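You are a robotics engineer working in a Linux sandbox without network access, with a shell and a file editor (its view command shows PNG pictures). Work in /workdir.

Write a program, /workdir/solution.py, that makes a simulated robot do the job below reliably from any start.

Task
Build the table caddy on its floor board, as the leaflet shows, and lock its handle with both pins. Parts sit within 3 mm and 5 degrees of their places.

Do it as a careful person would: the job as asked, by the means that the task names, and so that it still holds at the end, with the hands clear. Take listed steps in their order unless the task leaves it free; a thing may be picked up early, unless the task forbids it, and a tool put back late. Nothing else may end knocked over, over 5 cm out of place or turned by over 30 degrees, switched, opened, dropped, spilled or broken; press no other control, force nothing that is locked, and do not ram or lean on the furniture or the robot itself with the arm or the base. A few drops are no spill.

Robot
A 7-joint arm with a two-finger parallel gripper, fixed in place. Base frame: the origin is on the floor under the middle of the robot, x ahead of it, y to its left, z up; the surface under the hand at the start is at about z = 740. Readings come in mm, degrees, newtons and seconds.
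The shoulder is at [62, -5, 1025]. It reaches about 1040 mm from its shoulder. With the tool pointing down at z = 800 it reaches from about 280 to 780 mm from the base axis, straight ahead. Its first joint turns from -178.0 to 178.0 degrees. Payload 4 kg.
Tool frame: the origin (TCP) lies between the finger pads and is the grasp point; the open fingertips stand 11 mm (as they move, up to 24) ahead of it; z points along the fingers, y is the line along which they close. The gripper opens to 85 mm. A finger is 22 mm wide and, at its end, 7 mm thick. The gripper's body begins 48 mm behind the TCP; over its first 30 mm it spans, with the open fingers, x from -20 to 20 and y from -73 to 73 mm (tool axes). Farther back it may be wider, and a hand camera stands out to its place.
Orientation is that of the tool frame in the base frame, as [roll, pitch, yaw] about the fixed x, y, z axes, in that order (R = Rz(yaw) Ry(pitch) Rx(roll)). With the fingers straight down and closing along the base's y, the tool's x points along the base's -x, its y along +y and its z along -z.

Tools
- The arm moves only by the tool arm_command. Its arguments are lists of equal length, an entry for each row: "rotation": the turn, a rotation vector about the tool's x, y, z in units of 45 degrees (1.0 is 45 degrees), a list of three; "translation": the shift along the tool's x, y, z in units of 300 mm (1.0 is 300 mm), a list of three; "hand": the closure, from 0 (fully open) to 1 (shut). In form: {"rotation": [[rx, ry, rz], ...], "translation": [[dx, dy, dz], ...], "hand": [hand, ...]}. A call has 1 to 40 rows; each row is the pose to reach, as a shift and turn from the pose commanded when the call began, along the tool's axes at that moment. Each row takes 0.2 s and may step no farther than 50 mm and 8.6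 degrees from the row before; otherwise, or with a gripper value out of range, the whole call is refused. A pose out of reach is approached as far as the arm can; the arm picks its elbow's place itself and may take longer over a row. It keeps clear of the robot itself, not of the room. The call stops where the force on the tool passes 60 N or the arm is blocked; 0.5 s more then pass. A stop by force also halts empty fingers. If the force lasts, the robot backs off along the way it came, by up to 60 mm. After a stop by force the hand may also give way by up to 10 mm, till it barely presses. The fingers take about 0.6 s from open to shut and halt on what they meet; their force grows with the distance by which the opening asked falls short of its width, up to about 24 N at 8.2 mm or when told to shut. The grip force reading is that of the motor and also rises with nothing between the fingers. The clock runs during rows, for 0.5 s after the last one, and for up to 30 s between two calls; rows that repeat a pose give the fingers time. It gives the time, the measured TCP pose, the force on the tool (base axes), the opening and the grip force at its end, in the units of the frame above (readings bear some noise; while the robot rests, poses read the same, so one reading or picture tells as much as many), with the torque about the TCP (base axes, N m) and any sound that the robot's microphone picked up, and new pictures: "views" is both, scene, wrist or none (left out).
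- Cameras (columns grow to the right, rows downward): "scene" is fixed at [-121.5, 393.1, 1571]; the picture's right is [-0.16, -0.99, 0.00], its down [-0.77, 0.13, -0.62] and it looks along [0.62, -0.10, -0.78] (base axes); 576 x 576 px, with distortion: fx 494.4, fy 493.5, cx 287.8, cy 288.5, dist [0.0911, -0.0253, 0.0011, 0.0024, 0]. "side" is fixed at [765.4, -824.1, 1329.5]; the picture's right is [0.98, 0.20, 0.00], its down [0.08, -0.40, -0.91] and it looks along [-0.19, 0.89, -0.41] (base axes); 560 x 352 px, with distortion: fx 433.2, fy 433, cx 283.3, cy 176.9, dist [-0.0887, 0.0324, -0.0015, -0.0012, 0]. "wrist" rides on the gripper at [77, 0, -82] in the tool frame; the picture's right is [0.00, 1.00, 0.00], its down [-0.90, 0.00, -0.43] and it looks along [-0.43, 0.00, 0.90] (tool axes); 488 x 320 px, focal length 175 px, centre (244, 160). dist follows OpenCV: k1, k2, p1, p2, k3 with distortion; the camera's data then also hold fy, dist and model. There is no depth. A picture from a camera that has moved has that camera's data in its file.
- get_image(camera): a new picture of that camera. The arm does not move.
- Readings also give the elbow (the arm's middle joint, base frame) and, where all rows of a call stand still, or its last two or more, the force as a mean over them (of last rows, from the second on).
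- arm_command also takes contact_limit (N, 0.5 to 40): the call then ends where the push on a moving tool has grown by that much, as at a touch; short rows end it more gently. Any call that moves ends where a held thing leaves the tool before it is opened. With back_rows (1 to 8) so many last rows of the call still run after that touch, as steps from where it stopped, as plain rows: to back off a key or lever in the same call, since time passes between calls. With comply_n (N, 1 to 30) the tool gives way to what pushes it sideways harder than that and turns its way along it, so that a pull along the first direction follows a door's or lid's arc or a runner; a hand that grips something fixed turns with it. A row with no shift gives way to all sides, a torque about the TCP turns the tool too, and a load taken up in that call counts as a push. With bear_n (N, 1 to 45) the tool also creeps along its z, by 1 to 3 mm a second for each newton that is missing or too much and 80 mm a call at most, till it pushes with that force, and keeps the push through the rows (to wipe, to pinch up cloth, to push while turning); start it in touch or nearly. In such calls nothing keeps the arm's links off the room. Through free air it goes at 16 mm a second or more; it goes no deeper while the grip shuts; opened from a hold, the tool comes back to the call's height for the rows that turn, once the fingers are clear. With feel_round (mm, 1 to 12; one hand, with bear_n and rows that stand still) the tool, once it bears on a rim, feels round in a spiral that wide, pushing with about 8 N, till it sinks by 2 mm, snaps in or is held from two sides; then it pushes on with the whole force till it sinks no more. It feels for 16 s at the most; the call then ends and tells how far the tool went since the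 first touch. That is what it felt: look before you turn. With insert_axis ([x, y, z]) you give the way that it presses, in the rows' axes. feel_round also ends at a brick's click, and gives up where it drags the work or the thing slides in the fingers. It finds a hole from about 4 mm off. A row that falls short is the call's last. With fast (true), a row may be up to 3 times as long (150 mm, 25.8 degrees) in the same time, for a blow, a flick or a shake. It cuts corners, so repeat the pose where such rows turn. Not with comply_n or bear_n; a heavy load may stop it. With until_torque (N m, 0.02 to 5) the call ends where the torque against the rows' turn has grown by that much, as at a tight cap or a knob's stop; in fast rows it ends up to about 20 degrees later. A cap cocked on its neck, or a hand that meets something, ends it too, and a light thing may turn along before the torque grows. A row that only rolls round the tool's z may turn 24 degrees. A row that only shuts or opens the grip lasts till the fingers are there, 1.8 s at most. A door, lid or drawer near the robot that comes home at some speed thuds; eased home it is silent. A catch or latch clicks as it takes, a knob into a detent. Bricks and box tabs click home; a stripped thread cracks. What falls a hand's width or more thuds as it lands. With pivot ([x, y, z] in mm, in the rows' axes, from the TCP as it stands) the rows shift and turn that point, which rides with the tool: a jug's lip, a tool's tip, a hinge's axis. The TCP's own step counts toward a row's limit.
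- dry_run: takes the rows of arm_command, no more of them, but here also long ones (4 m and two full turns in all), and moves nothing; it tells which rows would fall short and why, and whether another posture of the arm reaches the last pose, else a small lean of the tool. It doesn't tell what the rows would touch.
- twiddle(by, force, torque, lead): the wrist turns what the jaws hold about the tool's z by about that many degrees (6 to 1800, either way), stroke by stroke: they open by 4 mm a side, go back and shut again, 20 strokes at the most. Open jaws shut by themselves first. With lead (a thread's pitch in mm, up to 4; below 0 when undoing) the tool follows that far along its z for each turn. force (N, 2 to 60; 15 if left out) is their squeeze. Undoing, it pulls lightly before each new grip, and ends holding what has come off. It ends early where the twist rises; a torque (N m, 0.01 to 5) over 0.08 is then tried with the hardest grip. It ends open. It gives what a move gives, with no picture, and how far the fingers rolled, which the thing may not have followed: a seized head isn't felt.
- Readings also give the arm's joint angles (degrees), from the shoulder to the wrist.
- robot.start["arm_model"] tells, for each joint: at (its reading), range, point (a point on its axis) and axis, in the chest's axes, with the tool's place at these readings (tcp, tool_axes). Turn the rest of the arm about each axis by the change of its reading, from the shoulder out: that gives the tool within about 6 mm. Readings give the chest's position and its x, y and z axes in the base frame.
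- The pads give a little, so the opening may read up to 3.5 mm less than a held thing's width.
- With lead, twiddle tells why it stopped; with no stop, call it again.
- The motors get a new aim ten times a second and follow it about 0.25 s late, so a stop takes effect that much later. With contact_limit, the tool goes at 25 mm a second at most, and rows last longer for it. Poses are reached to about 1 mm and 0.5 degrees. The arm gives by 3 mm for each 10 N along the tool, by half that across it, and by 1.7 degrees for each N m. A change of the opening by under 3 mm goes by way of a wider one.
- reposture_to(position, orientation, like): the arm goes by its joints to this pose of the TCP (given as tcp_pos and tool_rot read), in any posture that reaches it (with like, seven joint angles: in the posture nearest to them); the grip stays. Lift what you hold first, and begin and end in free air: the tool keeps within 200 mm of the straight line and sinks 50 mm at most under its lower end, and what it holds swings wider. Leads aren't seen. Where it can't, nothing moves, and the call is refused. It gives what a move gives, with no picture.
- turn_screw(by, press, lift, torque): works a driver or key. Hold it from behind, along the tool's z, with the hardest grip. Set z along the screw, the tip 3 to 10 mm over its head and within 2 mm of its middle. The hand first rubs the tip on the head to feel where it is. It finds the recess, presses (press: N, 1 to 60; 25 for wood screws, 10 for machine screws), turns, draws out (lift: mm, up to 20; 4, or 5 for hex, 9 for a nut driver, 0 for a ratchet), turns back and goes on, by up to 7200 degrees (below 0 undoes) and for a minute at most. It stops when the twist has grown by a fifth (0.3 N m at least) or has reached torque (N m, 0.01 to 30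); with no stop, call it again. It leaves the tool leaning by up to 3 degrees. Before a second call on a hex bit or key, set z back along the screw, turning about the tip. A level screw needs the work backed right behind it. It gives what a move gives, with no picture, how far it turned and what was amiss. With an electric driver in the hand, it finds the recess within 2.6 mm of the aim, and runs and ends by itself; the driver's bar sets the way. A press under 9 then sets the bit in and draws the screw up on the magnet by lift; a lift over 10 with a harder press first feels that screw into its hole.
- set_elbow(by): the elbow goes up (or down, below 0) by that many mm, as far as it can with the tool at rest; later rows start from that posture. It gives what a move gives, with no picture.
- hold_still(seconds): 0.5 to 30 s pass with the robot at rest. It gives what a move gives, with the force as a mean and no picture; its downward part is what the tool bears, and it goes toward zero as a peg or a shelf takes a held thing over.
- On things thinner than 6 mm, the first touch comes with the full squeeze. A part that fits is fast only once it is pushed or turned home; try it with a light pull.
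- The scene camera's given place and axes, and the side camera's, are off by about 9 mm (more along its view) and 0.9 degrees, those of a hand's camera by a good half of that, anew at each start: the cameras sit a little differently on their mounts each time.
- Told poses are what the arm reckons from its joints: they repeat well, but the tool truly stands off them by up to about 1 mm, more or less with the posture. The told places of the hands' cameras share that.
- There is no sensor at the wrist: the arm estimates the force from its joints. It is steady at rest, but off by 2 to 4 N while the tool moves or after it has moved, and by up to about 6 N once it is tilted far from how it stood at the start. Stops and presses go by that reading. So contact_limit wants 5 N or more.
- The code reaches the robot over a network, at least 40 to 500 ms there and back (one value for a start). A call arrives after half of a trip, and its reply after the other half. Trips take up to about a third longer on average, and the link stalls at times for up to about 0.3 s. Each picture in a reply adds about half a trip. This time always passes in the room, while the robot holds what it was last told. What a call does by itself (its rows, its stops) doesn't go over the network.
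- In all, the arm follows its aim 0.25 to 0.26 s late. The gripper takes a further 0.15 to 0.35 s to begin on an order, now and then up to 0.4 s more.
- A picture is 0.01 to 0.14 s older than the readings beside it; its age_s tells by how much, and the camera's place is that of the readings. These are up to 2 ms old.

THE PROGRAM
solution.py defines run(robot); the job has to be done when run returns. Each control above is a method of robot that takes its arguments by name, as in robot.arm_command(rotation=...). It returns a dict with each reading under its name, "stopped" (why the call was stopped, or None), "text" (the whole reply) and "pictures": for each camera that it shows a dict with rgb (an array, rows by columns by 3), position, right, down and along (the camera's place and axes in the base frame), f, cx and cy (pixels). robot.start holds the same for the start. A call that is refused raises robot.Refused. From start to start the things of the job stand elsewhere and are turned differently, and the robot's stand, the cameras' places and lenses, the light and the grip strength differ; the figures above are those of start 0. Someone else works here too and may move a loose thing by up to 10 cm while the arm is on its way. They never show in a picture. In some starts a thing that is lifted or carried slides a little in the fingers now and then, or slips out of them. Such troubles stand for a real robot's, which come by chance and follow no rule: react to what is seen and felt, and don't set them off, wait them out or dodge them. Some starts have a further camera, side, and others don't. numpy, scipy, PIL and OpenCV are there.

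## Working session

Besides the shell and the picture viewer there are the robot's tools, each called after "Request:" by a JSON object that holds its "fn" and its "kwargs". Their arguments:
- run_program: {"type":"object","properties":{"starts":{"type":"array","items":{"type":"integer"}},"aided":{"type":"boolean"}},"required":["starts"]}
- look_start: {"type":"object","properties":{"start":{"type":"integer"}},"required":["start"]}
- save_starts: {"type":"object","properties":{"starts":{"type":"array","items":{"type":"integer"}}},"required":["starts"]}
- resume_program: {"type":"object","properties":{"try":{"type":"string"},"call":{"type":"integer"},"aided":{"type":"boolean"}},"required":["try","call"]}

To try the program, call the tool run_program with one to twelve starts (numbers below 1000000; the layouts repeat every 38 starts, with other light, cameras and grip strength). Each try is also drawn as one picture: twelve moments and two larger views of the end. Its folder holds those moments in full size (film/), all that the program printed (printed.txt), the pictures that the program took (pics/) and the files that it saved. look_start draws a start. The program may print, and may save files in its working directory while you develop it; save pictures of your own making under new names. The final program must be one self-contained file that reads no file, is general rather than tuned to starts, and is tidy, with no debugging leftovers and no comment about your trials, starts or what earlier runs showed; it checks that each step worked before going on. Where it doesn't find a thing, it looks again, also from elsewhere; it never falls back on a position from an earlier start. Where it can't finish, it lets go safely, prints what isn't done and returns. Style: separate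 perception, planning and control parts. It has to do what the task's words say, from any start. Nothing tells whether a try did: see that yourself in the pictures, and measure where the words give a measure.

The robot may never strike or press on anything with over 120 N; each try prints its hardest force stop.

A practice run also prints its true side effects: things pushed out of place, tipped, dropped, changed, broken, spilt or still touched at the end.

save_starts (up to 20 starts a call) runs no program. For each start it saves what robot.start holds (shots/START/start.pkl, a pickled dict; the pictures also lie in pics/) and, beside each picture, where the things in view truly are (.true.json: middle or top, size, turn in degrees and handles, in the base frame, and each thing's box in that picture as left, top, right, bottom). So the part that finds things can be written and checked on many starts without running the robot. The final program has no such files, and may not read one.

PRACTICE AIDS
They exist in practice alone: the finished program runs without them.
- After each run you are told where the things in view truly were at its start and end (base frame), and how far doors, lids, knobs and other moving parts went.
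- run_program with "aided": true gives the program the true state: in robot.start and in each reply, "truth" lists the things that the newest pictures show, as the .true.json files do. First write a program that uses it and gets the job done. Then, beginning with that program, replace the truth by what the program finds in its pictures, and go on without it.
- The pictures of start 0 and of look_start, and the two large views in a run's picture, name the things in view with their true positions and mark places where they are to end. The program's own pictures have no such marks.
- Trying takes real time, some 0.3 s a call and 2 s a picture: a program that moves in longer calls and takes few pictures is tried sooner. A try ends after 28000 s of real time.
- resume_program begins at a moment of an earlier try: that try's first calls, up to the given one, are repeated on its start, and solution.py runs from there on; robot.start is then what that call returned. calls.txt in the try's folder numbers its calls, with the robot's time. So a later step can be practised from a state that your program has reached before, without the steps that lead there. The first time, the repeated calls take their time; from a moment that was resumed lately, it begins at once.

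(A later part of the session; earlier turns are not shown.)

```bash
cd /workdir && ls && wc -l src/*.py x_debug.py && cat src/a_models.py
```

```text
build.py
dev.py
o1.txt
o2.txt
pics
rect.py
runs
sheet.py
shots
solution.py
src
start0
t1.py
t2.py
t3.py
t4.py
t5.py
t6.py
t7.py
t8.py
t9.py
tl.py
v
x_debug.py
x_survey.py
  369 src/a_models.py
  248 src/b_fit.py
   95 src/c_find.py
  166 src/d_scene.py
  321 src/e_plan.py
  259 src/f_control.py
   86 src/g_job.py
   71 x_debug.py
 1615 total
"""Builds the table caddy: end boards, side rails, divider, handle bar and two pins.

Sections: geometry, models of the parts and of the hand, perception, planning, control, the job.
Lengths are in mm and angles in degrees; a pose is a 4 x 4 matrix in the robot's base frame.
"""
import contextlib
import functools
import itertools

import cv2
import numpy as np
from scipy.spatial import cKDTree
from scipy.spatial.transform import Rotation

# ======================================================================================
# Geometry
# ======================================================================================

X, Y, Z = np.eye(3)


def turn(vector):
    """Rotation matrix of a rotation vector in degrees."""
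    return Rotation.from_rotvec(np.asarray(vector, float), degrees=True).as_matrix()


def turn_vector(matrix):
    return Rotation.from_matrix(matrix).as_rotvec(degrees=True)


def pose(position=(0, 0, 0), rotation=None):
    result = np.eye(4)
    result[:3, 3] = position
    if rotation is not None:
        result[:3, :3] = rotation
    return result


def flat(x, y, z, yaw=0.0):
    return pose((x, y, z), turn(Z * yaw))


def inverse(frame):
    return pose(-frame[:3, :3].T @ frame[:3, 3], frame[:3, :3].T)


def apply(frame, points):
    return np.asarray(points, float) @ frame[:3, :3].T + frame[:3, 3]


def shifted(frame, offset):
    return pose(frame[:3, 3] + offset, frame[:3, :3])


def unit(vector):
    return vector / np.maximum(np.linalg.norm(vector, axis=-1, keepdims=True), 1e-9)


def bearing(vector):
    return np.degrees(np.arctan2(vector[1], vector[0]))


def wrap(angle):
    return (angle + 180.0) % 360.0 - 180.0


def gap(first, second):
    """Distance and angle between two poses."""
    return (np.linalg.norm(first[:3, 3] - second[:3, 3]),
            np.linalg.norm(turn_vector(first[:3, :3].T @ second[:3, :3])))


class Boxes:
    """A set of oriented boxes, for lines of sight and for clearances."""

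    def __init__(self, centre, half, axes):
        self.centre = np.reshape(centre, (-1, 3)).astype(float)
        self.half = np.reshape(half, (-1, 3)).astype(float)
        self.axes = np.reshape(axes, (-1, 3, 3)).astype(float)

    @staticmethod
    def span(x, y, z):
        limits = np.sort(np.array([x, y, z], float))
        return Boxes(limits.mean(1), (limits[:, 1] - limits[:, 0]) / 2, np.eye(3))

    @staticmethod
    def beam(start, end, side, half_side, half_other, overhang=0.0):
        """A box from one point to another, with one of its cross axes along `side`."""
        start, end = np.asarray(start, float), np.asarray(end, float)
        along = unit(end - start)
        other = unit(np.cross(along, side))
        axes = np.column_stack([np.cross(other, along), other, along])
        return Boxes((start + end) / 2, (half_side, half_other, np.linalg.norm(end - start) / 2 + overhang), axes)

    @staticmethod
    def join(sets):
        sets = list(sets)
        if not sets:
            return Boxes([], [], [])
        return Boxes(*(np.concatenate([getattr(s, name) for s in sets]) for name in ("centre", "half", "axes")))

    def subset(self, chosen):
        return Boxes(self.centre[chosen], self.half[chosen], self.axes[chosen])

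    def moved(self, frame):
        return Boxes(apply(frame, self.centre), self.half, frame[:3, :3] @ self.axes)

    def grown(self, margin):
        return Boxes(self.centre, self.half + margin, self.axes)

    def corners(self):
        signs = np.array(list(itertools.product((-1, 1), repeat=3)))
        return (self.centre[:, None] + np.einsum("bij,bkj->bki", self.axes, signs * self.half[:, None])).reshape(-1, 3)

    def distance_to(self, points):
        """Signed distance of each point to the nearest box (negative inside)."""
        excess = np.abs(np.einsum("pbi,bij->pbj", points[:, None] - self.centre, self.axes)) - self.half
        return (np.linalg.norm(np.maximum(excess, 0), axis=2) + np.minimum(excess.max(2), 0)).min(1)

    def hide(self, eye, points):
        """For each point, whether a box lies between it and the eye."""
        hidden = np.zeros(len(points), bool)
        rays = points - eye
        length = np.linalg.norm(rays, axis=1)
        offset = self.centre - eye
        along = offset @ (rays / length[:, None]).T
        radius = np.linalg.norm(self.half, axis=1)[:, None]
        near = ((offset ** 2).sum(1)[:, None] - along ** 2 < radius ** 2) & (along - radius < length)
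        box, ray = np.nonzero(near)
        origin = np.einsum("bi,bij->bj", -offset, self.axes)[box]
        step = np.einsum("ni,nij->nj", rays[ray], self.axes[box])
        step[np.abs(step) < 1e-9] = 1e-9
        first, second = (-self.half[box] - origin) / step, (self.half[box] - origin) / step
        enter, leave = np.minimum(first, second).max(1), np.maximum(first, second).min(1)
        hidden[ray[(enter < leave) & (enter < 1) & (leave > 0)]] = True
        return hidden

    def clearance(self, other, enough=40.0):
        """A lower bound of the distance between two sets (separating axes), capped at `enough`."""
        offset = other.centre - self.centre[:, None]
        reach = np.linalg.norm(self.half, axis=1)[:, None] + np.linalg.norm(other.half, axis=1)
        i, j = np.nonzero(np.linalg.norm(offset, axis=2) - reach < enough)
        if len(i) == 0:
            return enough
        a, b = self.axes[i].transpose(0, 2, 1), other.axes[j].transpose(0, 2, 1)
        crossed = np.cross(a[:, :, None], b[:, None]).reshape(-1, 9, 3)
        size = np.linalg.norm(crossed, axis=2, keepdims=True)
        axes = np.concatenate([a, b, np.where(size > 0.05, crossed / np.maximum(size, 0.05), a[:, :1])], axis=1)
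        apart = (np.abs(axes @ offset[i, j][..., None]) - np.abs(axes @ self.axes[i]) @ self.half[i][..., None]
                 - np.abs(axes @ other.axes[j]) @ other.half[j][..., None])
        return min(enough, apart.max(1).min())


# ======================================================================================
# Models
# ======================================================================================

TABLE_Z = 740.0
SLOT_X = 95.0          # end boards from the middle of the floor
RAIL_Y = 42.0          # side rails from the middle of the floor
RAIL_Z = 42.0          # middle of rails and divider above the floor
HOLE_Z = 145.0         # the handle's axis above the floor
END_TOP = 171.0
TENON = 15.4
PIN_X = 106.0          # pin holes from the middle of the handle bar
PIN_SHANK = 24.0
PIN_HEAD = 32.0


class Shape:
    """A rigid thing: its edges (two ends, two face normals), its solid boxes and its wood."""

    def __init__(self, wood, edges, boxes, twins=()):
        self.wood = wood
        self.edges = np.array(edges, float).reshape(-1, 4, 3)
        self.boxes = Boxes.join(boxes)
        self.twins = [np.eye(4)] + [pose(rotation=turn(axis * 180)) for axis in twins]
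        self.corners = self.boxes.corners()
        self.low, self.high = self.corners.min(0), self.corners.max(0)
        self.middle = (self.low + self.high) / 2


def prism_edges(outline, half, frame=np.eye(4)):
    """Edges of an x-z outline (anticlockwise; clockwise for a hole) drawn out along y."""
    points = np.array([(x, 0.0, z) for x, z in outline])
    following = np.roll(points, -1, axis=0)
    normals = unit(np.cross(Y, following - points))
    edges = []
    for i, (a, b, normal) in enumerate(zip(points, following, normals)):
        edges += [(a + side * half * Y, b + side * half * Y, normal, side * Y) for side in (-1, 1)]
        if normal @ normals[i - 1] < 0.9:
            edges.append((a - half * Y, a + half * Y, normal, normals[i - 1]))
    return [(*apply(frame, edge[:2]), *(np.array(edge[2:]) @ frame[:3, :3].T)) for edge in edges]


def post_edges(rings, frame=np.eye(4)):
    """Edges of a stack of rectangles (half x, half y, z), lowest first."""
    signs = np.array([(1, -1), (1, 1), (-1, 1), (-1, -1)])
    points = np.array([[(sx * hx, sy * hy, z) for sx, sy in signs] for hx, hy, z in rings], float)
    sides = unit(np.cross(np.roll(points, -1, axis=1)[:-1] - points[:-1], points[1:] - points[:-1]))
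    faces = np.concatenate([np.tile(-Z, (1, 4, 1)), sides, np.tile(Z, (1, 4, 1))])
    edges = []
    for level, i in itertools.product(range(len(rings)), range(4)):
        edges.append((points[level, i], points[level, (i + 1) % 4], faces[level, i], faces[level + 1, i]))
        if level:
            edges.append((points[level - 1, i], points[level, i], faces[level, i], faces[level, i - 1]))
    return [(*apply(frame, edge[:2]), *(np.array(edge[2:]) @ frame[:3, :3].T)) for edge in edges]


def mirrored(right_half):
    return list(right_half) + [(-x, z) for x, z in reversed(right_half)]


def opening(x, z, half_x, half_z):
    return [(x - half_x, z - half_z), (x - half_x, z + half_z), (x + half_x, z + half_z), (x + half_x, z - half_z)]


def both_sides(x, y, z):
    return [Boxes.span(np.multiply(x, side), y, z) for side in (-1, 1)]


def floor_shape():
    """Origin in the middle of the top face; x is the long way."""
    lying = pose((0, 0, -8), turn(X * 90))
    edges = prism_edges(mirrored([(120, -56), (120, 56)]), 8, lying)
    for side in (-1, 1):
        rim = prism_edges(opening(side * SLOT_X, 0, 6.3, 20.3), 8, lying)
        edges += [edge for edge in rim if min(edge[0][2], edge[1][2]) > -1]
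    z = (-16, 0)
    boxes = [Boxes.span((-88.7, 88.7), (-56, 56), z), Boxes.span((-120, 120), (20.3, 56), z),
             Boxes.span((-120, 120), (-56, -20.3), z), *both_sides((101.3, 120), (-56, 56), z)]
    return Shape("orange", edges, boxes, [Z])


def end_board_shape():
    """Origin in the middle of the shoulder line above the tenon; y is the thickness."""
    outline = mirrored([(20, -TENON), (20, 0), (56, 0), (56, 60), (47.4, 60), (46.35, 59), (46.35, 42), (37.65, 42),
                        (37.65, 59), (36.6, 60), (33, 60), (20, 115), (20, 158), (17, 166), (10, END_TOP)])
    edges = [edge for edge in prism_edges(outline, 6) if max(edge[0][2], edge[1][2]) > -0.1
             and min(edge[0][2], edge[1][2]) > -0.1]
    edges += post_edges([(19, 4.5, -TENON), (20, 6, 1.8 - TENON), (20, 6, 0)])[:-8]
    edges += [(np.array([sx * 20, sy * 6, 1.8 - TENON]), np.array([sx * 20, sy * 6, 0]), sx * X, sy * Y)
              for sx in (-1, 1) for sy in (-1, 1)]
    edges += prism_edges(opening(0, HOLE_Z, 8.5, 8.5), 6)
    y = (-6, 6)
    boxes = [Boxes.span((-20, 20), y, (1.8 - TENON, HOLE_Z - 8.5)), Boxes.span((-19, 19), (-4.5, 4.5), (-TENON, 0)),
             Boxes.span((-56, 56), y, (0, 42)), Boxes.span((-37.6, 37.6), y, (42, 59.6)),
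             Boxes.span((-16.5, 16.5), y, (HOLE_Z + 8.5, 166)), Boxes.span((-10, 10), y, (166, END_TOP)),
             *both_sides((46.4, 56), y, (42, 59.8)), *both_sides((8.5, 20), y, (HOLE_Z - 8.5, 158.5))]
    boxes += [Boxes.beam((side * 26.2, 0, 58.4), (side * 13.2, 0, 113.4), Y, 6, 7) for side in (-1, 1)]
    return Shape("orange", edges, boxes, [Z])


def slat_shape(half_length, notch_x, notch_half, top_notch):
    """A side rail or the divider. Origin in its middle; y is the thickness; the two notches face down."""
    inner, outer = notch_x - notch_half, notch_x + notch_half
    half = [(inner - 1.2, -18), (inner, -16.8), (inner, 0), (outer, 0), (outer, -16.8), (outer + 1.2, -18),
            (half_length, -18), (half_length, 14), (half_length - 4, 18)]
    if top_notch:
        half += [(top_notch + 1.2, 18), (top_notch, 16.8), (top_notch, 0)]
    y = (-4, 4)
    boxes = [Boxes.span((-inner, inner), y, (-18, 0)), *both_sides((outer, half_length), y, (-18, 14)),
             *both_sides((top_notch + 0.6 if top_notch else 0, half_length - 3.8), y, (0, 18))]
    return Shape("pale", prism_edges(mirrored(half), 4), boxes, [Z])


def bar_shape():
    """Origin in its middle; x is the long way and the pin holes run along z."""
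    edges = post_edges([(5.5, 5.5, -125), (8, 8, -121), (8, 8, 121), (5.5, 5.5, 125)], pose(rotation=turn(Y * 90)))
    for side in (-1, 1):
        rim = prism_edges(opening(side * PIN_X, 0, 3.3, 3.3), 8, pose(rotation=turn(X * 90)))
        edges += [edge for edge in rim if abs(edge[0][2] - edge[1][2]) < 1]
    boxes = [Boxes.span((-121, 121), (-8, 8), (-8, 8)), Boxes.span((-125, 125), (-5.5, 5.5), (-5.5, 5.5))]
    return Shape("yellow", edges, boxes, [X, Y, Z])


def pin_shape():
    """Origin under the head; y is the thickness."""
    edges = post_edges([(7.9, 3.9, 0), (7.9, 3.9, PIN_HEAD)])
    edges += [edge for edge in post_edges([(2, 2, -PIN_SHANK), (3, 3, 2.5 - PIN_SHANK), (3, 3, 0)])
              if min(edge[0][2], edge[1][2]) < -1]
    boxes = [Boxes.span((-7.9, 7.9), (-3.9, 3.9), (0, PIN_HEAD)), Boxes.span((-3, 3), (-3, 3), (2.5 - PIN_SHANK, 0)),
             Boxes.span((-2, 2), (-2, 2), (-PIN_SHANK, 0))]
    return Shape("dark", edges, boxes, [Z])


def parts_board_shape(holders):
    """Origin in the middle of the board's top; holders are blocks (x, y, half x, half y, height)."""
    edges = post_edges([(105, 135, -9), (105, 135, 0)])
    boxes = [Boxes.span((-105, 105), (-135, 135), (-9, 0))]
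    for x, y, half_x, half_y, height in holders:
        edges += post_edges([(half_x, half_y, 0), (half_x, half_y, height)], pose((x, y, 0)))[4:]
        boxes.append(Boxes.span((x - half_x, x + half_x), (y - half_y, y + half_y), (0, height)))
    return Shape("board", edges, boxes)


def leaflet_shape():
    """Origin in the middle of the sheet's lower edge; the sheet leans back toward +y."""
    leaning = pose(rotation=turn(X * -LEAFLET_LEAN))
    edges = post_edges([(210, 0.5, 0), (210, 0.5, LEAFLET_HEIGHT)], leaning)
    edges = [edge for edge in edges if min(apply(inverse(leaning), edge[:2])[:, 1]) < 0]
    return Shape("paper", edges, [Boxes.span((-210, 210), (-0.5, 0.5), (0, LEAFLET_HEIGHT)).moved(leaning)])


LEAFLET_LEAN = 28.5
LEAFLET_HEIGHT = 301.0
FLOOR = floor_shape()
END_BOARD = end_board_shape()
RAIL = slat_shape(116, SLOT_X, 6.35, 4.35)
DIVIDER = slat_shape(56, RAIL_Y, 4.35, 0)
BAR = bar_shape()
PIN = pin_shape()
LEAFLET = leaflet_shape()
END_KIT = parts_board_shape([(-60, 45, 16.5, 31, 17.6), (5, 45, 16.5, 31, 17.6), (70, -60, 12, 12, 26),
                             (70, 20, 12, 12, 26), (-30, -93.5, 20, 4, 12), (-30, -76.5, 20, 4, 12)])
RAIL_KIT = parts_board_shape([(x + side * 8.5, y, 4, 12, 12) for x in (15, 73) for y in (-60, 60) for side in (-1, 1)])

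# Each part: its shape, the board that it is delivered on and its place there.
PARTS = {
    "end board 1": (END_BOARD, "end kit", flat(5, 45, 17.6, 90)),
    "end board 2": (END_BOARD, "end kit", flat(-60, 45, 17.6, 90)),
    "side rail 1": (RAIL, "rail kit", flat(15, 0, 18, 90)),
    "side rail 2": (RAIL, "rail kit", flat(73, 0, 18, 90)),
    "divider": (DIVIDER, "end kit", flat(-30, -85, 18, 0)),
    "pin 1": (PIN, "end kit", flat(70, -60, 26, 90)),
    "pin 2": (PIN, "end kit", flat(70, 20, 26, 90)),
}

FULL_OPENING = 85.0


def fingertip(width):
    """How far the fingertips stand ahead of the TCP at this opening."""
    return np.sqrt(57.15 ** 2 - (width / 2 - 5.7) ** 2) - 32.9


@functools.lru_cache(64)
def finger_boxes(width):
    """The two pads with their backs, in the tool frame."""
    tip, inner = fingertip(width), width / 2
    boxes = []
    for side in (-1, 1):
        y = side * np.array([inner, inner + 6.5])
        boxes += [Boxes.span((-11, 11), y, (tip - 37.5, tip - 2.5)), Boxes.span((-8.5, 8.5), y, (tip - 3, tip)),
                  Boxes.span((-7.5, 7.5), side * np.array([inner + 6.5, inner + 13.5]), (tip - 45, tip - 6))]
    return Boxes.join(boxes)


@functools.lru_cache(64)
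def palm_boxes(width):
    """The finger links, the gripper's body, its cameras and the wrist, in the tool frame."""
    tip, inner, share = fingertip(width), width / 2, width / FULL_OPENING
    boxes = [Boxes.span((-20, 20), (-24, 24), (-70, -48.5)), Boxes.span((-20, 20), (-43, 43), (-102, -64)),
             Boxes.span((-56, -34), (-18, 18), (-122, -83)), Boxes.span((35, 82), (-46, 46), (-170, -136)),
             Boxes((84, 0, -97), (13, 14, 13), turn(Y * -25.4)), Boxes.beam((35, 0, -122), (72, 0, -107), Y, 8, 5)]
    for yaw in (0, 45):
        boxes += [Boxes((0, 0, -150), (36, 36, 50), turn(Z * yaw)), Boxes((0, 0, -280), (43, 43, 80), turn(Z * yaw))]
    for side in (-1, 1):
        joint, heel = (0, side * (inner + 7), tip - 43), (0, side * (inner + 25), tip - 50)
        knuckle = (0, side * (56 + 22 * share - 15 * share ** 2), -65 - 23 * share)
        boxes += [Boxes.beam((0, side * 12.7, -76), joint, X, 18, 6, 4), Boxes.beam(joint, heel, X, 14, 6, 3),
                  Boxes.beam(heel, knuckle, X, 14, 6.5, 6), Boxes.beam((0, side * 31, -84), knuckle, X, 8, 9)]
    return Boxes.join(boxes)


def hand_boxes(width):
    return Boxes.join([finger_boxes(width), palm_boxes(width)])
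```

```bash
cd /workdir && cat src/b_fit.py src/c_find.py
```

```text
# ======================================================================================
# Perception
# ======================================================================================

class Body:
    """A thing in the room. Its pose is kept relative to the thing that it sits in, if any."""

    def __init__(self, name, shape, local=None, parent=None):
        self.name, self.shape, self.parent = name, shape, parent
        self.local = np.eye(4) if local is None else local

    @property
    def pose(self):
        return self.parent.pose @ self.local if self.parent else self.local

    def put(self, frame, parent=None):
        self.parent = parent
        self.local = inverse(parent.pose) @ frame if parent else frame

    def boxes(self):
        return self.shape.boxes.moved(self.pose)

    def middle(self):
        return apply(self.pose, self.shape.middle)

    def lineage(self):
        return [self] + (self.parent.lineage() if self.parent else [])


class View:
    """A picture with its camera. `mount` is a Body whose pose corrects the camera's told place."""

    def __init__(self, name, picture, mount, robot_boxes):
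        self.name, self.mount, self.robot_boxes = name, mount, robot_boxes
        self.rgb = np.asarray(picture["rgb"])
        self.image = self.rgb.astype(np.float32)
        axes = np.column_stack([picture["right"], picture["down"], picture["along"]])
        self.told = pose(picture["position"], Rotation.from_matrix(axes).as_matrix())
        self.focal = np.array([picture["f"], picture.get("fy") or picture["f"]], float)
        self.centre = np.array([picture["cx"], picture["cy"]], float) - 0.5    # told from the first pixel's corner
        self.distortion = np.array(picture["dist"], float) if picture.get("dist") is not None else np.zeros(5)
        self.size = np.array(self.rgb.shape[1::-1])
        self.slack = Body("slack", None)

    @property
    def pose(self):
        return self.told @ self.mount.local @ self.slack.local

    def project(self, points):
        """Pixel places (far outside for what is behind or beside the camera) and camera coordinates."""
        local = apply(inverse(self.pose), points)
        plane = local[..., :2] / np.maximum(local[..., 2:], 1.0)
        x, y = plane[..., 0], plane[..., 1]
        k1, k2, p1, p2, k3 = self.distortion
        r2 = x * x + y * y
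        scale = 1 + r2 * (k1 + r2 * (k2 + r2 * k3))
        bent = np.stack([x * scale + 2 * p1 * x * y + p2 * (r2 + 2 * x * x),
                         y * scale + p1 * (r2 + 2 * y * y) + 2 * p2 * x * y], axis=-1)
        outside = (local[..., 2] < 15) | (r2 > 1.4 * np.sum((self.size / 2 / self.focal) ** 2))
        return np.where(outside[..., None], -1e4, bent * self.focal + self.centre), local

    def shows(self, pixels, margin=3):
        return np.all((pixels >= margin) & (pixels <= self.size - 1 - margin), axis=-1)

    def sees(self, points, solids):
        """Which points lie in the picture with nothing in front of them."""
        seen = self.shows(self.project(points)[0])
        seen[seen] = ~Boxes.join([solids, self.robot_boxes]).hide(self.pose[:3, 3], points[seen])
        return seen


def lookup(image, pixels):
    """Bilinear values of an image at an (n, m, 2) array of pixel places."""
    pixels = pixels.astype(np.float32)
    blocks = [cv2.remap(image, pixels[i:i + 30000], None, cv2.INTER_LINEAR, borderMode=cv2.BORDER_REPLICATE)
              for i in range(0, len(pixels), 30000)]
    return np.concatenate(blocks)


class EdgeSamples:
    """Points on the edges of some bodies that a view should show."""

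    def __init__(self, view, bodies, solids, spacing=3.0):
        self.view, self.bodies = view, bodies
        eye = view.pose[:3, 3]
        columns = []
        for index, body in enumerate(bodies):
            edges = body.shape.edges
            local_eye = apply(inverse(body.pose), eye)
            middles = edges[:, :2].mean(1)
            facing = np.einsum("eki,ei->ek", edges[:, 2:], unit(local_eye - middles))
            along = edges[:, 1] - edges[:, 0]
            sight = middles - local_eye
            pixels = view.focal[0] * np.linalg.norm(np.cross(along, unit(sight)), axis=1) / np.linalg.norm(sight, axis=1)
            counts = np.where((facing.max(1) > 0) & (pixels > 2.5), np.clip(pixels / spacing, 1, 70), 0).astype(int)
            edge = np.repeat(np.arange(len(edges)), counts)
            rank = np.arange(len(edge)) - np.repeat(np.cumsum(counts) - counts, counts)
            inset = np.minimum(0.8 / pixels[edge], 0.3)
            share = inset + (1 - 2 * inset) * (rank + 0.5) / counts[edge]
            points = edges[edge, 0] + share[:, None] * along[edge]
            lifted = apply(body.pose, points + 0.15 * unit(edges[edge, 2] + edges[edge, 3]))
            keep = view.sees(lifted, solids) if len(edge) else np.zeros(0, bool)
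            columns.append((np.full(keep.sum(), index), edge[keep] + 1000 * index, points[keep],
                            unit(along[edge[keep]]), facing[edge[keep]].min(1) < 0.03))
        self.owner, self.edge, self.points, self.directions, self.outline = (np.concatenate(c) for c in zip(*columns))
        self.count = len(self.owner)
        if self.count:
            self.place()
            crowding = self.nearest_parallel()
            self.blur = np.minimum(crowding, 3.5 - crowding).clip(0)
            _, edge, members = np.unique(self.edge, return_inverse=True, return_counts=True)
            self.shared_variance = members[edge] * (0.12 + 0.45 * self.blur) ** 2    # one edge's samples err alike

    def place(self):
        frames = np.array([body.pose for body in self.bodies])[self.owner]
        self.world = np.einsum("nij,nj->ni", frames[:, :3, :3], self.points) + frames[:, :3, 3]
        self.pixels, self.local = self.view.project(self.world)
        ahead = self.view.project(self.world + 0.2 * np.einsum("nij,nj->ni", frames[:, :3, :3], self.directions))[0]
        self.tangent = unit(ahead - self.pixels)
        self.normal = self.tangent[:, ::-1] * (-1, 1)

    def nearest_parallel(self):
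        """Pixels from each sample to the next edge beside it; close edges blur into one."""
        pairs = cKDTree(self.pixels).query_pairs(5.0, output_type="ndarray")
        i, j = np.concatenate([pairs, pairs[:, ::-1]]).T
        offset = self.pixels[j] - self.pixels[i]
        beside = ((self.edge[i] != self.edge[j]) & (np.abs(np.sum(self.tangent[i] * self.tangent[j], axis=1)) > 0.9)
                  & (np.abs(np.sum(offset * self.tangent[i], axis=1)) < 2.2))
        distance = np.full(self.count, 9.0)
        np.minimum.at(distance, i[beside], np.abs(np.sum(offset * self.normal[i], axis=1))[beside])
        return distance

    def profile(self, reach):
        """Places along each sample's normal, half a pixel apart, with the picture's slope and contrast there."""
        self.place()
        steps = np.arange(-np.ceil(reach) - 2, np.ceil(reach) + 2.01, 0.5)
        line = self.pixels[:, None] + steps[:, None] * self.normal[:, None]
        colours = sum(lookup(self.view.image, line + shift * self.tangent[:, None]) for shift in (-1, 0, 1)) / 3
        slope = np.linalg.norm(colours[:, 3:] - colours[:, :-3], axis=2)
        level = (colours[:, 1:-2].mean(2) + colours[:, 2:-1].mean(2)) / 2
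        return (steps[3:] + steps[:-3]) / 2, slope, slope / (level + 40)

    def measure(self, reach):
        """Offset along the normal to the likeliest edge in the picture, and that edge's contrast."""
        places, slope, contrast = self.profile(reach)
        places, middle, contrast = places[1:-1], slope[:, 1:-1], contrast[:, 1:-1]
        peak = (middle >= slope[:, :-2]) & (middle > slope[:, 2:]) & (np.abs(places) <= reach + 0.25)
        merit = np.where(peak, np.minimum(contrast, 0.35) * np.exp(-0.8 * (places / reach) ** 2), 0)
        best, rows = merit.argmax(1), np.arange(self.count)
        left, top, right = (slope[rows, best + k] for k in range(3))
        offset = places[best] + 0.25 * (right - left) / np.maximum(2 * top - left - right, 1e-6)
        return offset, np.where(merit[rows, best] > 0, contrast[rows, best], 0.0)

    def jacobian(self, unknowns):
        """Pixels along each sample's normal for each mm and degree that the unknown bodies and cameras move."""
        x, y, z = self.local.T
        scaled = self.normal * self.view.focal / z[:, None]
        pull = np.column_stack([scaled, -(scaled[:, 0] * x + scaled[:, 1] * y) / z]) @ self.view.pose[:3, :3].T
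        movers = [(mover, mover.pose, 1, self.owner == i) for i, body in enumerate(self.bodies) for mover in body.lineage()]
        movers += [(mover, self.view.pose, -1, slice(None)) for mover in (self.view.mount, self.view.slack)]
        rows = np.zeros((self.count, len(unknowns), 6))
        for mover, frame, sign, which in movers:
            if mover in unknowns:
                moment = np.cross(self.world[which] - frame[:3, 3], pull[which]) * np.radians(1)
                rows[which, unknowns.index(mover)] = sign * np.hstack([pull[which] @ frame[:3, :3], moment @ frame[:3, :3]])
        return rows.reshape(self.count, -1)


def spread(shift, angle):
    """Standard deviations of a pose along and about its own three axes."""
    return np.concatenate([np.broadcast_to(shift, 3), np.broadcast_to(angle, 3)]).astype(float)


def solids_of(bodies):
    return Boxes.join(body.boxes() for body in bodies).grown(-0.05)


def visible_edges(views, bodies, everything):
    solids = solids_of(everything)
    return [samples for samples in (EdgeSamples(view, bodies, solids) for view in views) if samples.count]


def move_by(unknowns, step):
    for body, change in zip(unknowns, step.reshape(-1, 6)):
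        body.local = body.local @ pose(change[:3], turn(change[3:]))


def search_edges(views, tracked, everything, freedom):
    """Tries thousands of moves of the bodies in `freedom` (Body: spread) and makes the one that hits most edges."""
    unknowns, deviation = list(freedom), np.concatenate(list(freedom.values()))
    samples = visible_edges(views, tracked, everything)
    if not samples:
        return
    random, reach = np.random.default_rng(0), 40
    rows = np.concatenate([s.jacobian(unknowns) for s in samples]) * deviation
    strength = np.concatenate([np.minimum(s.profile(reach)[2] / 0.2, 1) * (0.5 + 0.5 * s.outline[:, None]) for s in samples])
    chosen = random.permutation(len(rows))[:500]
    rows, strength = rows[chosen], strength[chosen].astype(np.float32)
    trials = np.vstack([np.zeros(len(deviation)), 1.3 * random.normal(size=(4000, len(deviation)))])
    for pixels in (5.0, 3.0, 2.0, 1.2, 0.7, 0.4):
        blurred = cv2.GaussianBlur(strength, (41, 1), max(pixels, 1.0))
        columns = np.clip(np.round(2 * trials @ rows.T + strength.shape[1] // 2).astype(int), 0, strength.shape[1] - 1)
        merit = blurred[np.arange(len(rows)), columns].mean(1) - 0.003 * np.sum(trials ** 2, axis=1)
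        best = trials[np.argsort(-merit)[:40]]
        shape = np.linalg.inv(rows.T @ rows / len(rows) / (0.6 * pixels) ** 2 + 6 * np.eye(len(deviation)))
        noise = random.normal(size=(1600, len(deviation))) @ np.linalg.cholesky(shape).T
        trials = np.vstack([best, np.repeat(best, 40, axis=0) + noise])
    move_by(unknowns, best[0] * deviation)


def fit_edges(views, tracked, everything, freedom, search=False, reaches=(3, 2, 1.3)):
    """Moves the bodies and cameras in `freedom` (Body: spread) till the tracked edges lie on those in the pictures.

    Returns the remaining standard deviations of each of them.
    """
    unknowns = list(freedom)
    prior = [body.local.copy() for body in unknowns]
    stiffness = np.concatenate(list(freedom.values())) ** -2.0
    normal_matrix = np.diag(stiffness)
    if search:
        search_edges(views, tracked, everything, freedom)
    for reach in reaches:
        samples = visible_edges(views, tracked, everything)
        for _ in range(2 if samples else 0):
            offsets, contrast = np.concatenate([s.measure(reach) for s in samples], axis=1)
            rows = np.concatenate([s.jacobian(unknowns) for s in samples])
            variance = (0.15 + 0.02 / np.maximum(contrast, 1e-3)) ** 2 + np.concatenate([s.shared_variance for s in samples])
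            changes = [inverse(start) @ body.local for start, body in zip(prior, unknowns)]
            drift = np.concatenate([np.r_[c[:3, 3], turn_vector(c[:3, :3])] for c in changes])
            step = np.zeros(len(stiffness))
            for width in (1.0, 0.5, 0.3, 0.3):
                weights = (contrast > 0.04) / variance / (1 + ((offsets - rows @ step) / (width * reach)) ** 2) ** 2
                normal_matrix = rows.T @ (rows * weights[:, None]) + np.diag(stiffness)
                step = np.linalg.solve(normal_matrix, rows.T @ (weights * offsets) - stiffness * drift)
            move_by(unknowns, step)
    return dict(zip(unknowns, np.sqrt(np.diag(np.linalg.inv(normal_matrix))).reshape(-1, 6)))


def edge_support(views, bodies, everything):
    """The share of these bodies' outlines that the pictures confirm, and how many points were tried."""
    found = tried = 0
    for samples in visible_edges(views, bodies, everything):
        offset, contrast = samples.measure(1.5)
        found += np.sum((np.clip(contrast / 0.08, 0, 1) * (np.abs(offset) < 0.8 + 0.5 * samples.blur))[samples.outline])
        tried += np.sum(samples.outline)
    return found / max(tried, 1), tried


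def colour_features(view):
    """Warmth (log of red over blue) and log brightness of each pixel."""
    level = np.log(cv2.GaussianBlur(view.image, (0, 0), 0.7) + 4)
    return level[..., 0] - level[..., 2], level.mean(2)


def usual_colour(view):
    """Warmth and brightness of the table, which fills most of the middle of a distant picture."""
    rows, columns = (slice(n // 5, n - n // 5) for n in view.rgb.shape[:2])
    return np.array([np.median(feature[rows, columns]) for feature in colour_features(view)])


def wood_likeness(view, wood, usual):
    """For each pixel, from 0 to about 1, how much it looks like this wood."""
    warmth, brightness = (feature - level for feature, level in zip(colour_features(view), usual))
    if wood == "orange":
        return np.clip((warmth - 0.15) / 0.35, 0, 1)
    if wood == "dark":
        return np.clip((warmth - 0.1) / 0.25, 0, 1) * np.clip(-brightness / 0.5, 0, 1)
    if wood == "paper":
        return np.clip((0.03 - warmth) / 0.15, 0, 1) * np.clip((brightness + 0.3) / 0.4, 0, 1)
    return np.clip((brightness + 0.3) / 0.5, 0, 2.5) * np.clip((0.55 - warmth) / 0.2, 0, 1)


def uncovered(view, boxes):
    """1 where none of the boxes shows in the picture, else 0."""
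    mask = np.ones(view.rgb.shape[:2], np.float32)
    for corners in view.project(boxes.corners())[0].reshape(-1, 8, 2):
        corners = corners[corners[:, 0] > -5e3]
        if len(corners) > 2:
            cv2.fillConvexPoly(mask, cv2.convexHull(np.round(corners).astype(np.int32)), 0)
    return mask


def probes(shape, frame, count=60):
    """Points on the most telling face of a shape, and points just around that face."""
    axes = frame[:3, :3] @ shape.boxes.axes[0]
    corners = shape.corners @ shape.boxes.axes[0]
    low, high = corners.min(0), corners.max(0)
    normal = np.argmin(high - low) if shape.wood in ("orange", "paper") else np.argmax(np.abs(axes[2]))
    border = np.clip(0.08 * np.median(high - low), 6, 16)
    ranges = [np.arange(a - border + 1, b + border, max(2.0, border / 3)) for a, b in zip(low, high)]
    ranges[normal] = [high[normal] if axes[2, normal] > 0 else low[normal]]
    grid = np.stack(np.meshgrid(*ranges), axis=-1).reshape(-1, 3)
    distance = shape.boxes.distance_to(grid @ shape.boxes.axes[0].T)
    points = grid @ axes.T + frame[:3, 3]
    random = np.random.default_rng(0)
    return [random.permutation(points[chosen])[:count] for chosen in (distance < 0.5, distance > border / 2)]


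def propose(views, usual, members, seed, centre, radius, covers, count, headings=(0, 360)):
    """The likeliest poses of a rigid group, found by its colours.

    `members` lists (shape, pose in the group); `seed` is the group's pose at x = y = 0 before it is turned about
    the vertical within `headings`; `covers` are boxes whose pixels say nothing. Returns (score, pose), best first.
    """
    cell, level_step = 4.0, 4.0
    points, weights, woods = [], [], []
    for shape, local in members:
        for sign, group in zip((1, -1), probes(shape, seed @ local, 120 // len(members))):
            points += list(group)
            weights += [sign / len(group) / len(members)] * len(group)
            woods += [shape.wood] * len(group)
    points = np.array(points)
    extent = np.linalg.norm(points[:, :2], axis=1).max()
    pad, size = int(extent / cell) + 2, 2 * int(radius / cell) + 1
    ticks = cell * (np.arange(size + 2 * pad) - pad - size // 2)
    ground = np.stack(np.meshgrid(centre[0] + ticks, centre[1] + ticks, indexing="ij"), axis=-1)
    if np.ptp(points[:, 2]) > 60:
        level_step = 12.0
    keys = [(wood, level_step * round(z / level_step)) for wood, z in zip(woods, points[:, 2])]
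    masks = [uncovered(view, Boxes.join([covers, view.robot_boxes])) for view in views]
    pictures = {wood: [np.dstack([wood_likeness(view, wood, usual[view.name]) * mask, mask])
                       for view, mask in zip(views, masks)] for wood in set(woods)}
    plans = {}
    for wood, z in set(keys):
        total = np.zeros(ground.shape, np.float32)
        for view, picture in zip(views, pictures[wood]):
            pixels = view.project(np.dstack([ground, np.full(ground.shape[:2], z)]))[0].astype(np.float32)
            total += cv2.remap(picture, pixels, None, cv2.INTER_LINEAR)
        plans[wood, z] = (total[..., 0] + 0.04) / (total[..., 1] + 0.1)
    yaws = np.arange(*headings, 360 / np.clip(extent, 24, 120))
    scores = np.zeros((len(yaws), size, size), np.float32)
    for score, yaw in zip(scores, yaws):
        cells = np.round(points @ turn(Z * yaw).T / cell).astype(int) + pad
        for (i, j, _), key, weight in zip(cells, keys, weights):
            score += np.float32(weight) * plans[key][i:i + size, j:j + size]
    found = []
    for _ in range(count):
        k, i, j = np.unravel_index(scores.argmax(), scores.shape)
        found.append((scores[k, i, j], flat(*ground[i + pad, j + pad], 0, yaws[k]) @ seed))
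        scores[np.abs(wrap(yaws - yaws[k])) < 20, max(i - 5, 0):i + 6, max(j - 5, 0):j + 6] = -1
    return found
```

```bash
cd /workdir && cat src/d_scene.py
```

```text
ON_TABLE = spread((9, 9, 0.2), (0.03, 0.03, 3))
AT_REST = spread((1.5, 1.5, 0.7), (0.08, 0.08, 0.4))
SLIDE = spread((3, 0.3, 4), (0.3, 2.5, 0.3))       # of a held part, in the tool's axes
PLAY = {END_BOARD: spread((0.15, 0.15, 0.1), (0.4, 0.1, 0.2)), RAIL: spread((0.3, 0.2, 0.1), (0.5, 0.05, 0.1)),
        DIVIDER: spread((0.3, 0.2, 0.1), (0.5, 0.1, 0.2)), BAR: spread((1.5, 0.3, 0.3), (0.7, 0.1, 0.1)),
        PIN: spread(0.3, 1.0)}                      # of a part in its holder or its seat
KITS = {"end kit": END_KIT, "rail kit": RAIL_KIT}


def resting_turns(shape):
    """The ways in which a loose part can lie, apart from turns about the vertical."""
    angles = {END_BOARD: (90,), RAIL: (90, 0, 180), DIVIDER: (90, 0, 180), BAR: (0,), PIN: (90,)}[shape]
    return [turn(X * angle) for angle in angles]


def resting_pose(shape, rotation, ground, spot=(0, 0)):
    """The pose of a shape that is turned so and rests on the ground with its middle over a spot."""
    middle = rotation @ shape.middle
    return pose((spot[0] - middle[0], spot[1] - middle[1], ground - (shape.corners @ rotation[2]).min()), rotation)


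class Scene:
    """What is known of the things on the table and of the cameras."""

    def __init__(self, start, hand):
        self.hand = hand
        self.grip = Body("grip", None, parent=self.hand)      # takes up whatever a held part has slid
        self.floor = Body("floor board", FLOOR)
        self.leaflet = Body("leaflet", LEAFLET)
        self.bar = Body("handle bar", BAR)
        self.kits = {name: Body(name, shape) for name, shape in KITS.items()}
        self.parts = {name: Body(name, shape, local, self.kits[kit]) for name, (shape, kit, local) in PARTS.items()}
        self.parts[self.bar.name] = self.bar
        self.placed = set()
        self.mounts = {name: Body(name, None) for name in start["pictures"]}
        self.usual = {}

    def things(self):
        bodies = [self.floor, self.leaflet, *self.kits.values(), *self.parts.values()]
        return [body for body in bodies if body.lineage()[-1] in self.placed or self.hand in body.lineage()]

    def family(self, head):
        return [head] + [part for part in self.parts.values() if head in part.lineage()[1:]]

    def in_hand(self, part):
        return inverse(self.hand.pose) @ part.pose

    def view(self, name, picture, robot_boxes):
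        view = View(name, picture, self.mounts[name], robot_boxes)
        self.usual.setdefault(name, usual_colour(view))
        return view

    def support(self, views, bodies):
        return edge_support(views, bodies, self.things())

    def confirmed(self, views, bodies, share=0.6):
        found, tried = self.support(views, bodies)
        return found >= share and tried >= 12

    def fit(self, views, tracked, freedom, search=False):
        """Fits some bodies; the fixed cameras give a little, as the arm's told pose is a little off."""
        slack = {view.slack: spread(0.15, 0.03) if view.name == "wrist" else spread(1.0, 0.04) for view in views}
        return fit_edges(views, tracked, self.things(), {**slack, **freedom}, search)

    def follow_up(self, body, views):
        """Corrects the pose of a thing at rest, and of what it sits in. Returns whether it is there."""
        root = body.lineage()[-1]
        family = self.family(root)
        saved = [member.local for member in family]
        for looseness in (1, 4):
            freedom = {member: PLAY[member.shape] for member in family[1:]}
            freedom[root] = (spread(1.5, 1.0) if root in self.parts.values() else AT_REST) * looseness
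            self.fit(views, family, freedom, search=looseness > 1)
            if self.confirmed(views, [body], 0.72) and self.confirmed(views, family, 0.72):
                return True
            for member, local in zip(family, saved):
                member.local = local
        return False

    def follow_hold(self, part, views):
        """Corrects where a part sits in the fingers. Returns whether it is there."""
        self.fit(views, [part], {self.grip: SLIDE}, search=True)
        return self.confirmed(views, [part])

    def find(self, body, views, centre, radius):
        """Searches the pictures for a thing and whatever sits in it. Returns whether it was found."""
        before, family = (body.local, body.parent), self.family(body)
        members = [(member.shape, inverse(body.pose) @ member.pose) for member in family
                   if member.shape.wood != "board" and (member is body or member.shape is not PIN)]
        if body in self.parts.values():
            seeds = [resting_pose(body.shape, rotation, ground) for rotation in resting_turns(body.shape)
                     for ground in (TABLE_Z, TABLE_Z + 9, TABLE_Z + 16)]
            freedom = spread(5, 4)
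        else:
            seeds, freedom = [flat(0, 0, TABLE_Z - body.shape.low[2])], ON_TABLE
        covers = Boxes.join(thing.boxes() for thing in self.things() if thing not in family and thing.shape.wood != "board"
                            and (thing is not self.floor or body.shape.wood == "orange"))
        headings = bearing(centre) + np.array([-160, -20]) if body is self.leaflet else (0, 360)    # it faces the robot
        proposals = [proposal for seed in seeds
                     for proposal in propose(views, self.usual, members, seed, centre, radius, covers, 6, headings)]
        self.placed.add(body)
        best = (0.0, None)
        for colour, frame in sorted(proposals, key=lambda proposal: -proposal[0])[:8]:
            body.put(frame)
            fit_edges(views, family, self.things(), {body: freedom}, search=True, reaches=(2.5, 1.5))
            share, tried = self.support(views, family)
            if share > 0.55 and tried >= 20 and colour > 0.25:
                best = max(best, (share + 0.3 * colour, body.pose), key=lambda entry: entry[0])
        if best[1] is None:
            body.local, body.parent = before
            self.placed.discard(body)
            return False
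        body.put(best[1])
        if body is self.bar:
            self.read_pin_holes(views)
        return True

    def read_pin_holes(self, views):
        """Turns the model of the bar by a quarter if its holes show in the other pair of faces."""
        solids, darkness = solids_of(self.things()), []
        for axis in (Z, Y):
            depth, weight = 0.0, 1e-6
            for view, end, side in itertools.product(views, (-1, 1), (-1, 1)):
                spots = apply(self.bar.pose, [end * (PIN_X + step) * X + side * 8.3 * axis for step in (0, -9, 9)])
                sight = view.pose[:3, 3] - spots[0]
                sharpness = (view.focal[0] * (side * self.bar.pose[:3, :3] @ axis) @ sight / (sight @ sight)) ** 2
                if view.sees(spots, solids).all():
                    level = np.log(lookup(view.image, view.project(spots)[0][None])[0].mean(1) + 4)
                    depth, weight = depth + sharpness * (level[1:].min() - level[0]), weight + sharpness
            darkness.append(depth / weight if weight > 0.01 else 0.15)
        if darkness[1] > darkness[0]:
            self.bar.local = self.bar.local @ pose(rotation=turn(X * 90))

    def mount_spread(self, name):
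        return spread(5, 0.6) if name == "wrist" else spread(12, 1.0)

    def align_cameras(self, views, around):
        """A first correction of each camera's place, from the floor board. Returns whether the board was found."""
        wrist_views = [view for view in views if view.name == "wrist"]
        seed, wrist = flat(0, 0, TABLE_Z - FLOOR.low[2]), self.mounts["wrist"]
        members, nothing = [(FLOOR, np.eye(4))], Boxes.join([])
        self.floor.put(propose(views, self.usual, members, seed, around, 450, nothing, 1)[0][1])
        self.floor.put(propose(wrist_views, self.usual, members, seed, self.floor.pose[:2, 3], 60, nothing, 1)[0][1])
        fit_edges(wrist_views, [self.floor], [self.floor], {self.floor: ON_TABLE, wrist: self.mount_spread("wrist")}, True)
        if not all(edge_support([view], [self.floor], [self.floor])[0] > 0.7 for view in wrist_views[-3:]):
            return False
        self.placed.add(self.floor)
        for name, mount in self.mounts.items():
            own = [view for view in views if view.name == name]
            if mount is not wrist and own:
                fit_edges(own, [self.floor], [self.floor], {mount: self.mount_spread(name)}, True)
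        return True

    def calibrate(self, views):
        """Fits all that was found and the cameras' mounts to all these pictures together."""
        things = self.things()
        for name, mount in self.mounts.items():
            own = [view for view in views if view.name == name]
            if name != "wrist" and own:
                fit_edges(own, things, things, {mount: self.mount_spread(name) / 2}, True)
        freedom = {body: spread(3, 2) if body is self.bar else ON_TABLE for body in things if body.parent is None}
        freedom.update({mount: self.mount_spread(name) for name, mount in self.mounts.items()})
        freedom.update({view.slack: spread(0.35, 0.04) for view in views if view.name == "wrist"})
        fit_edges(views, things, things, freedom, reaches=(4, 2.5, 1.5, 1.3))
```

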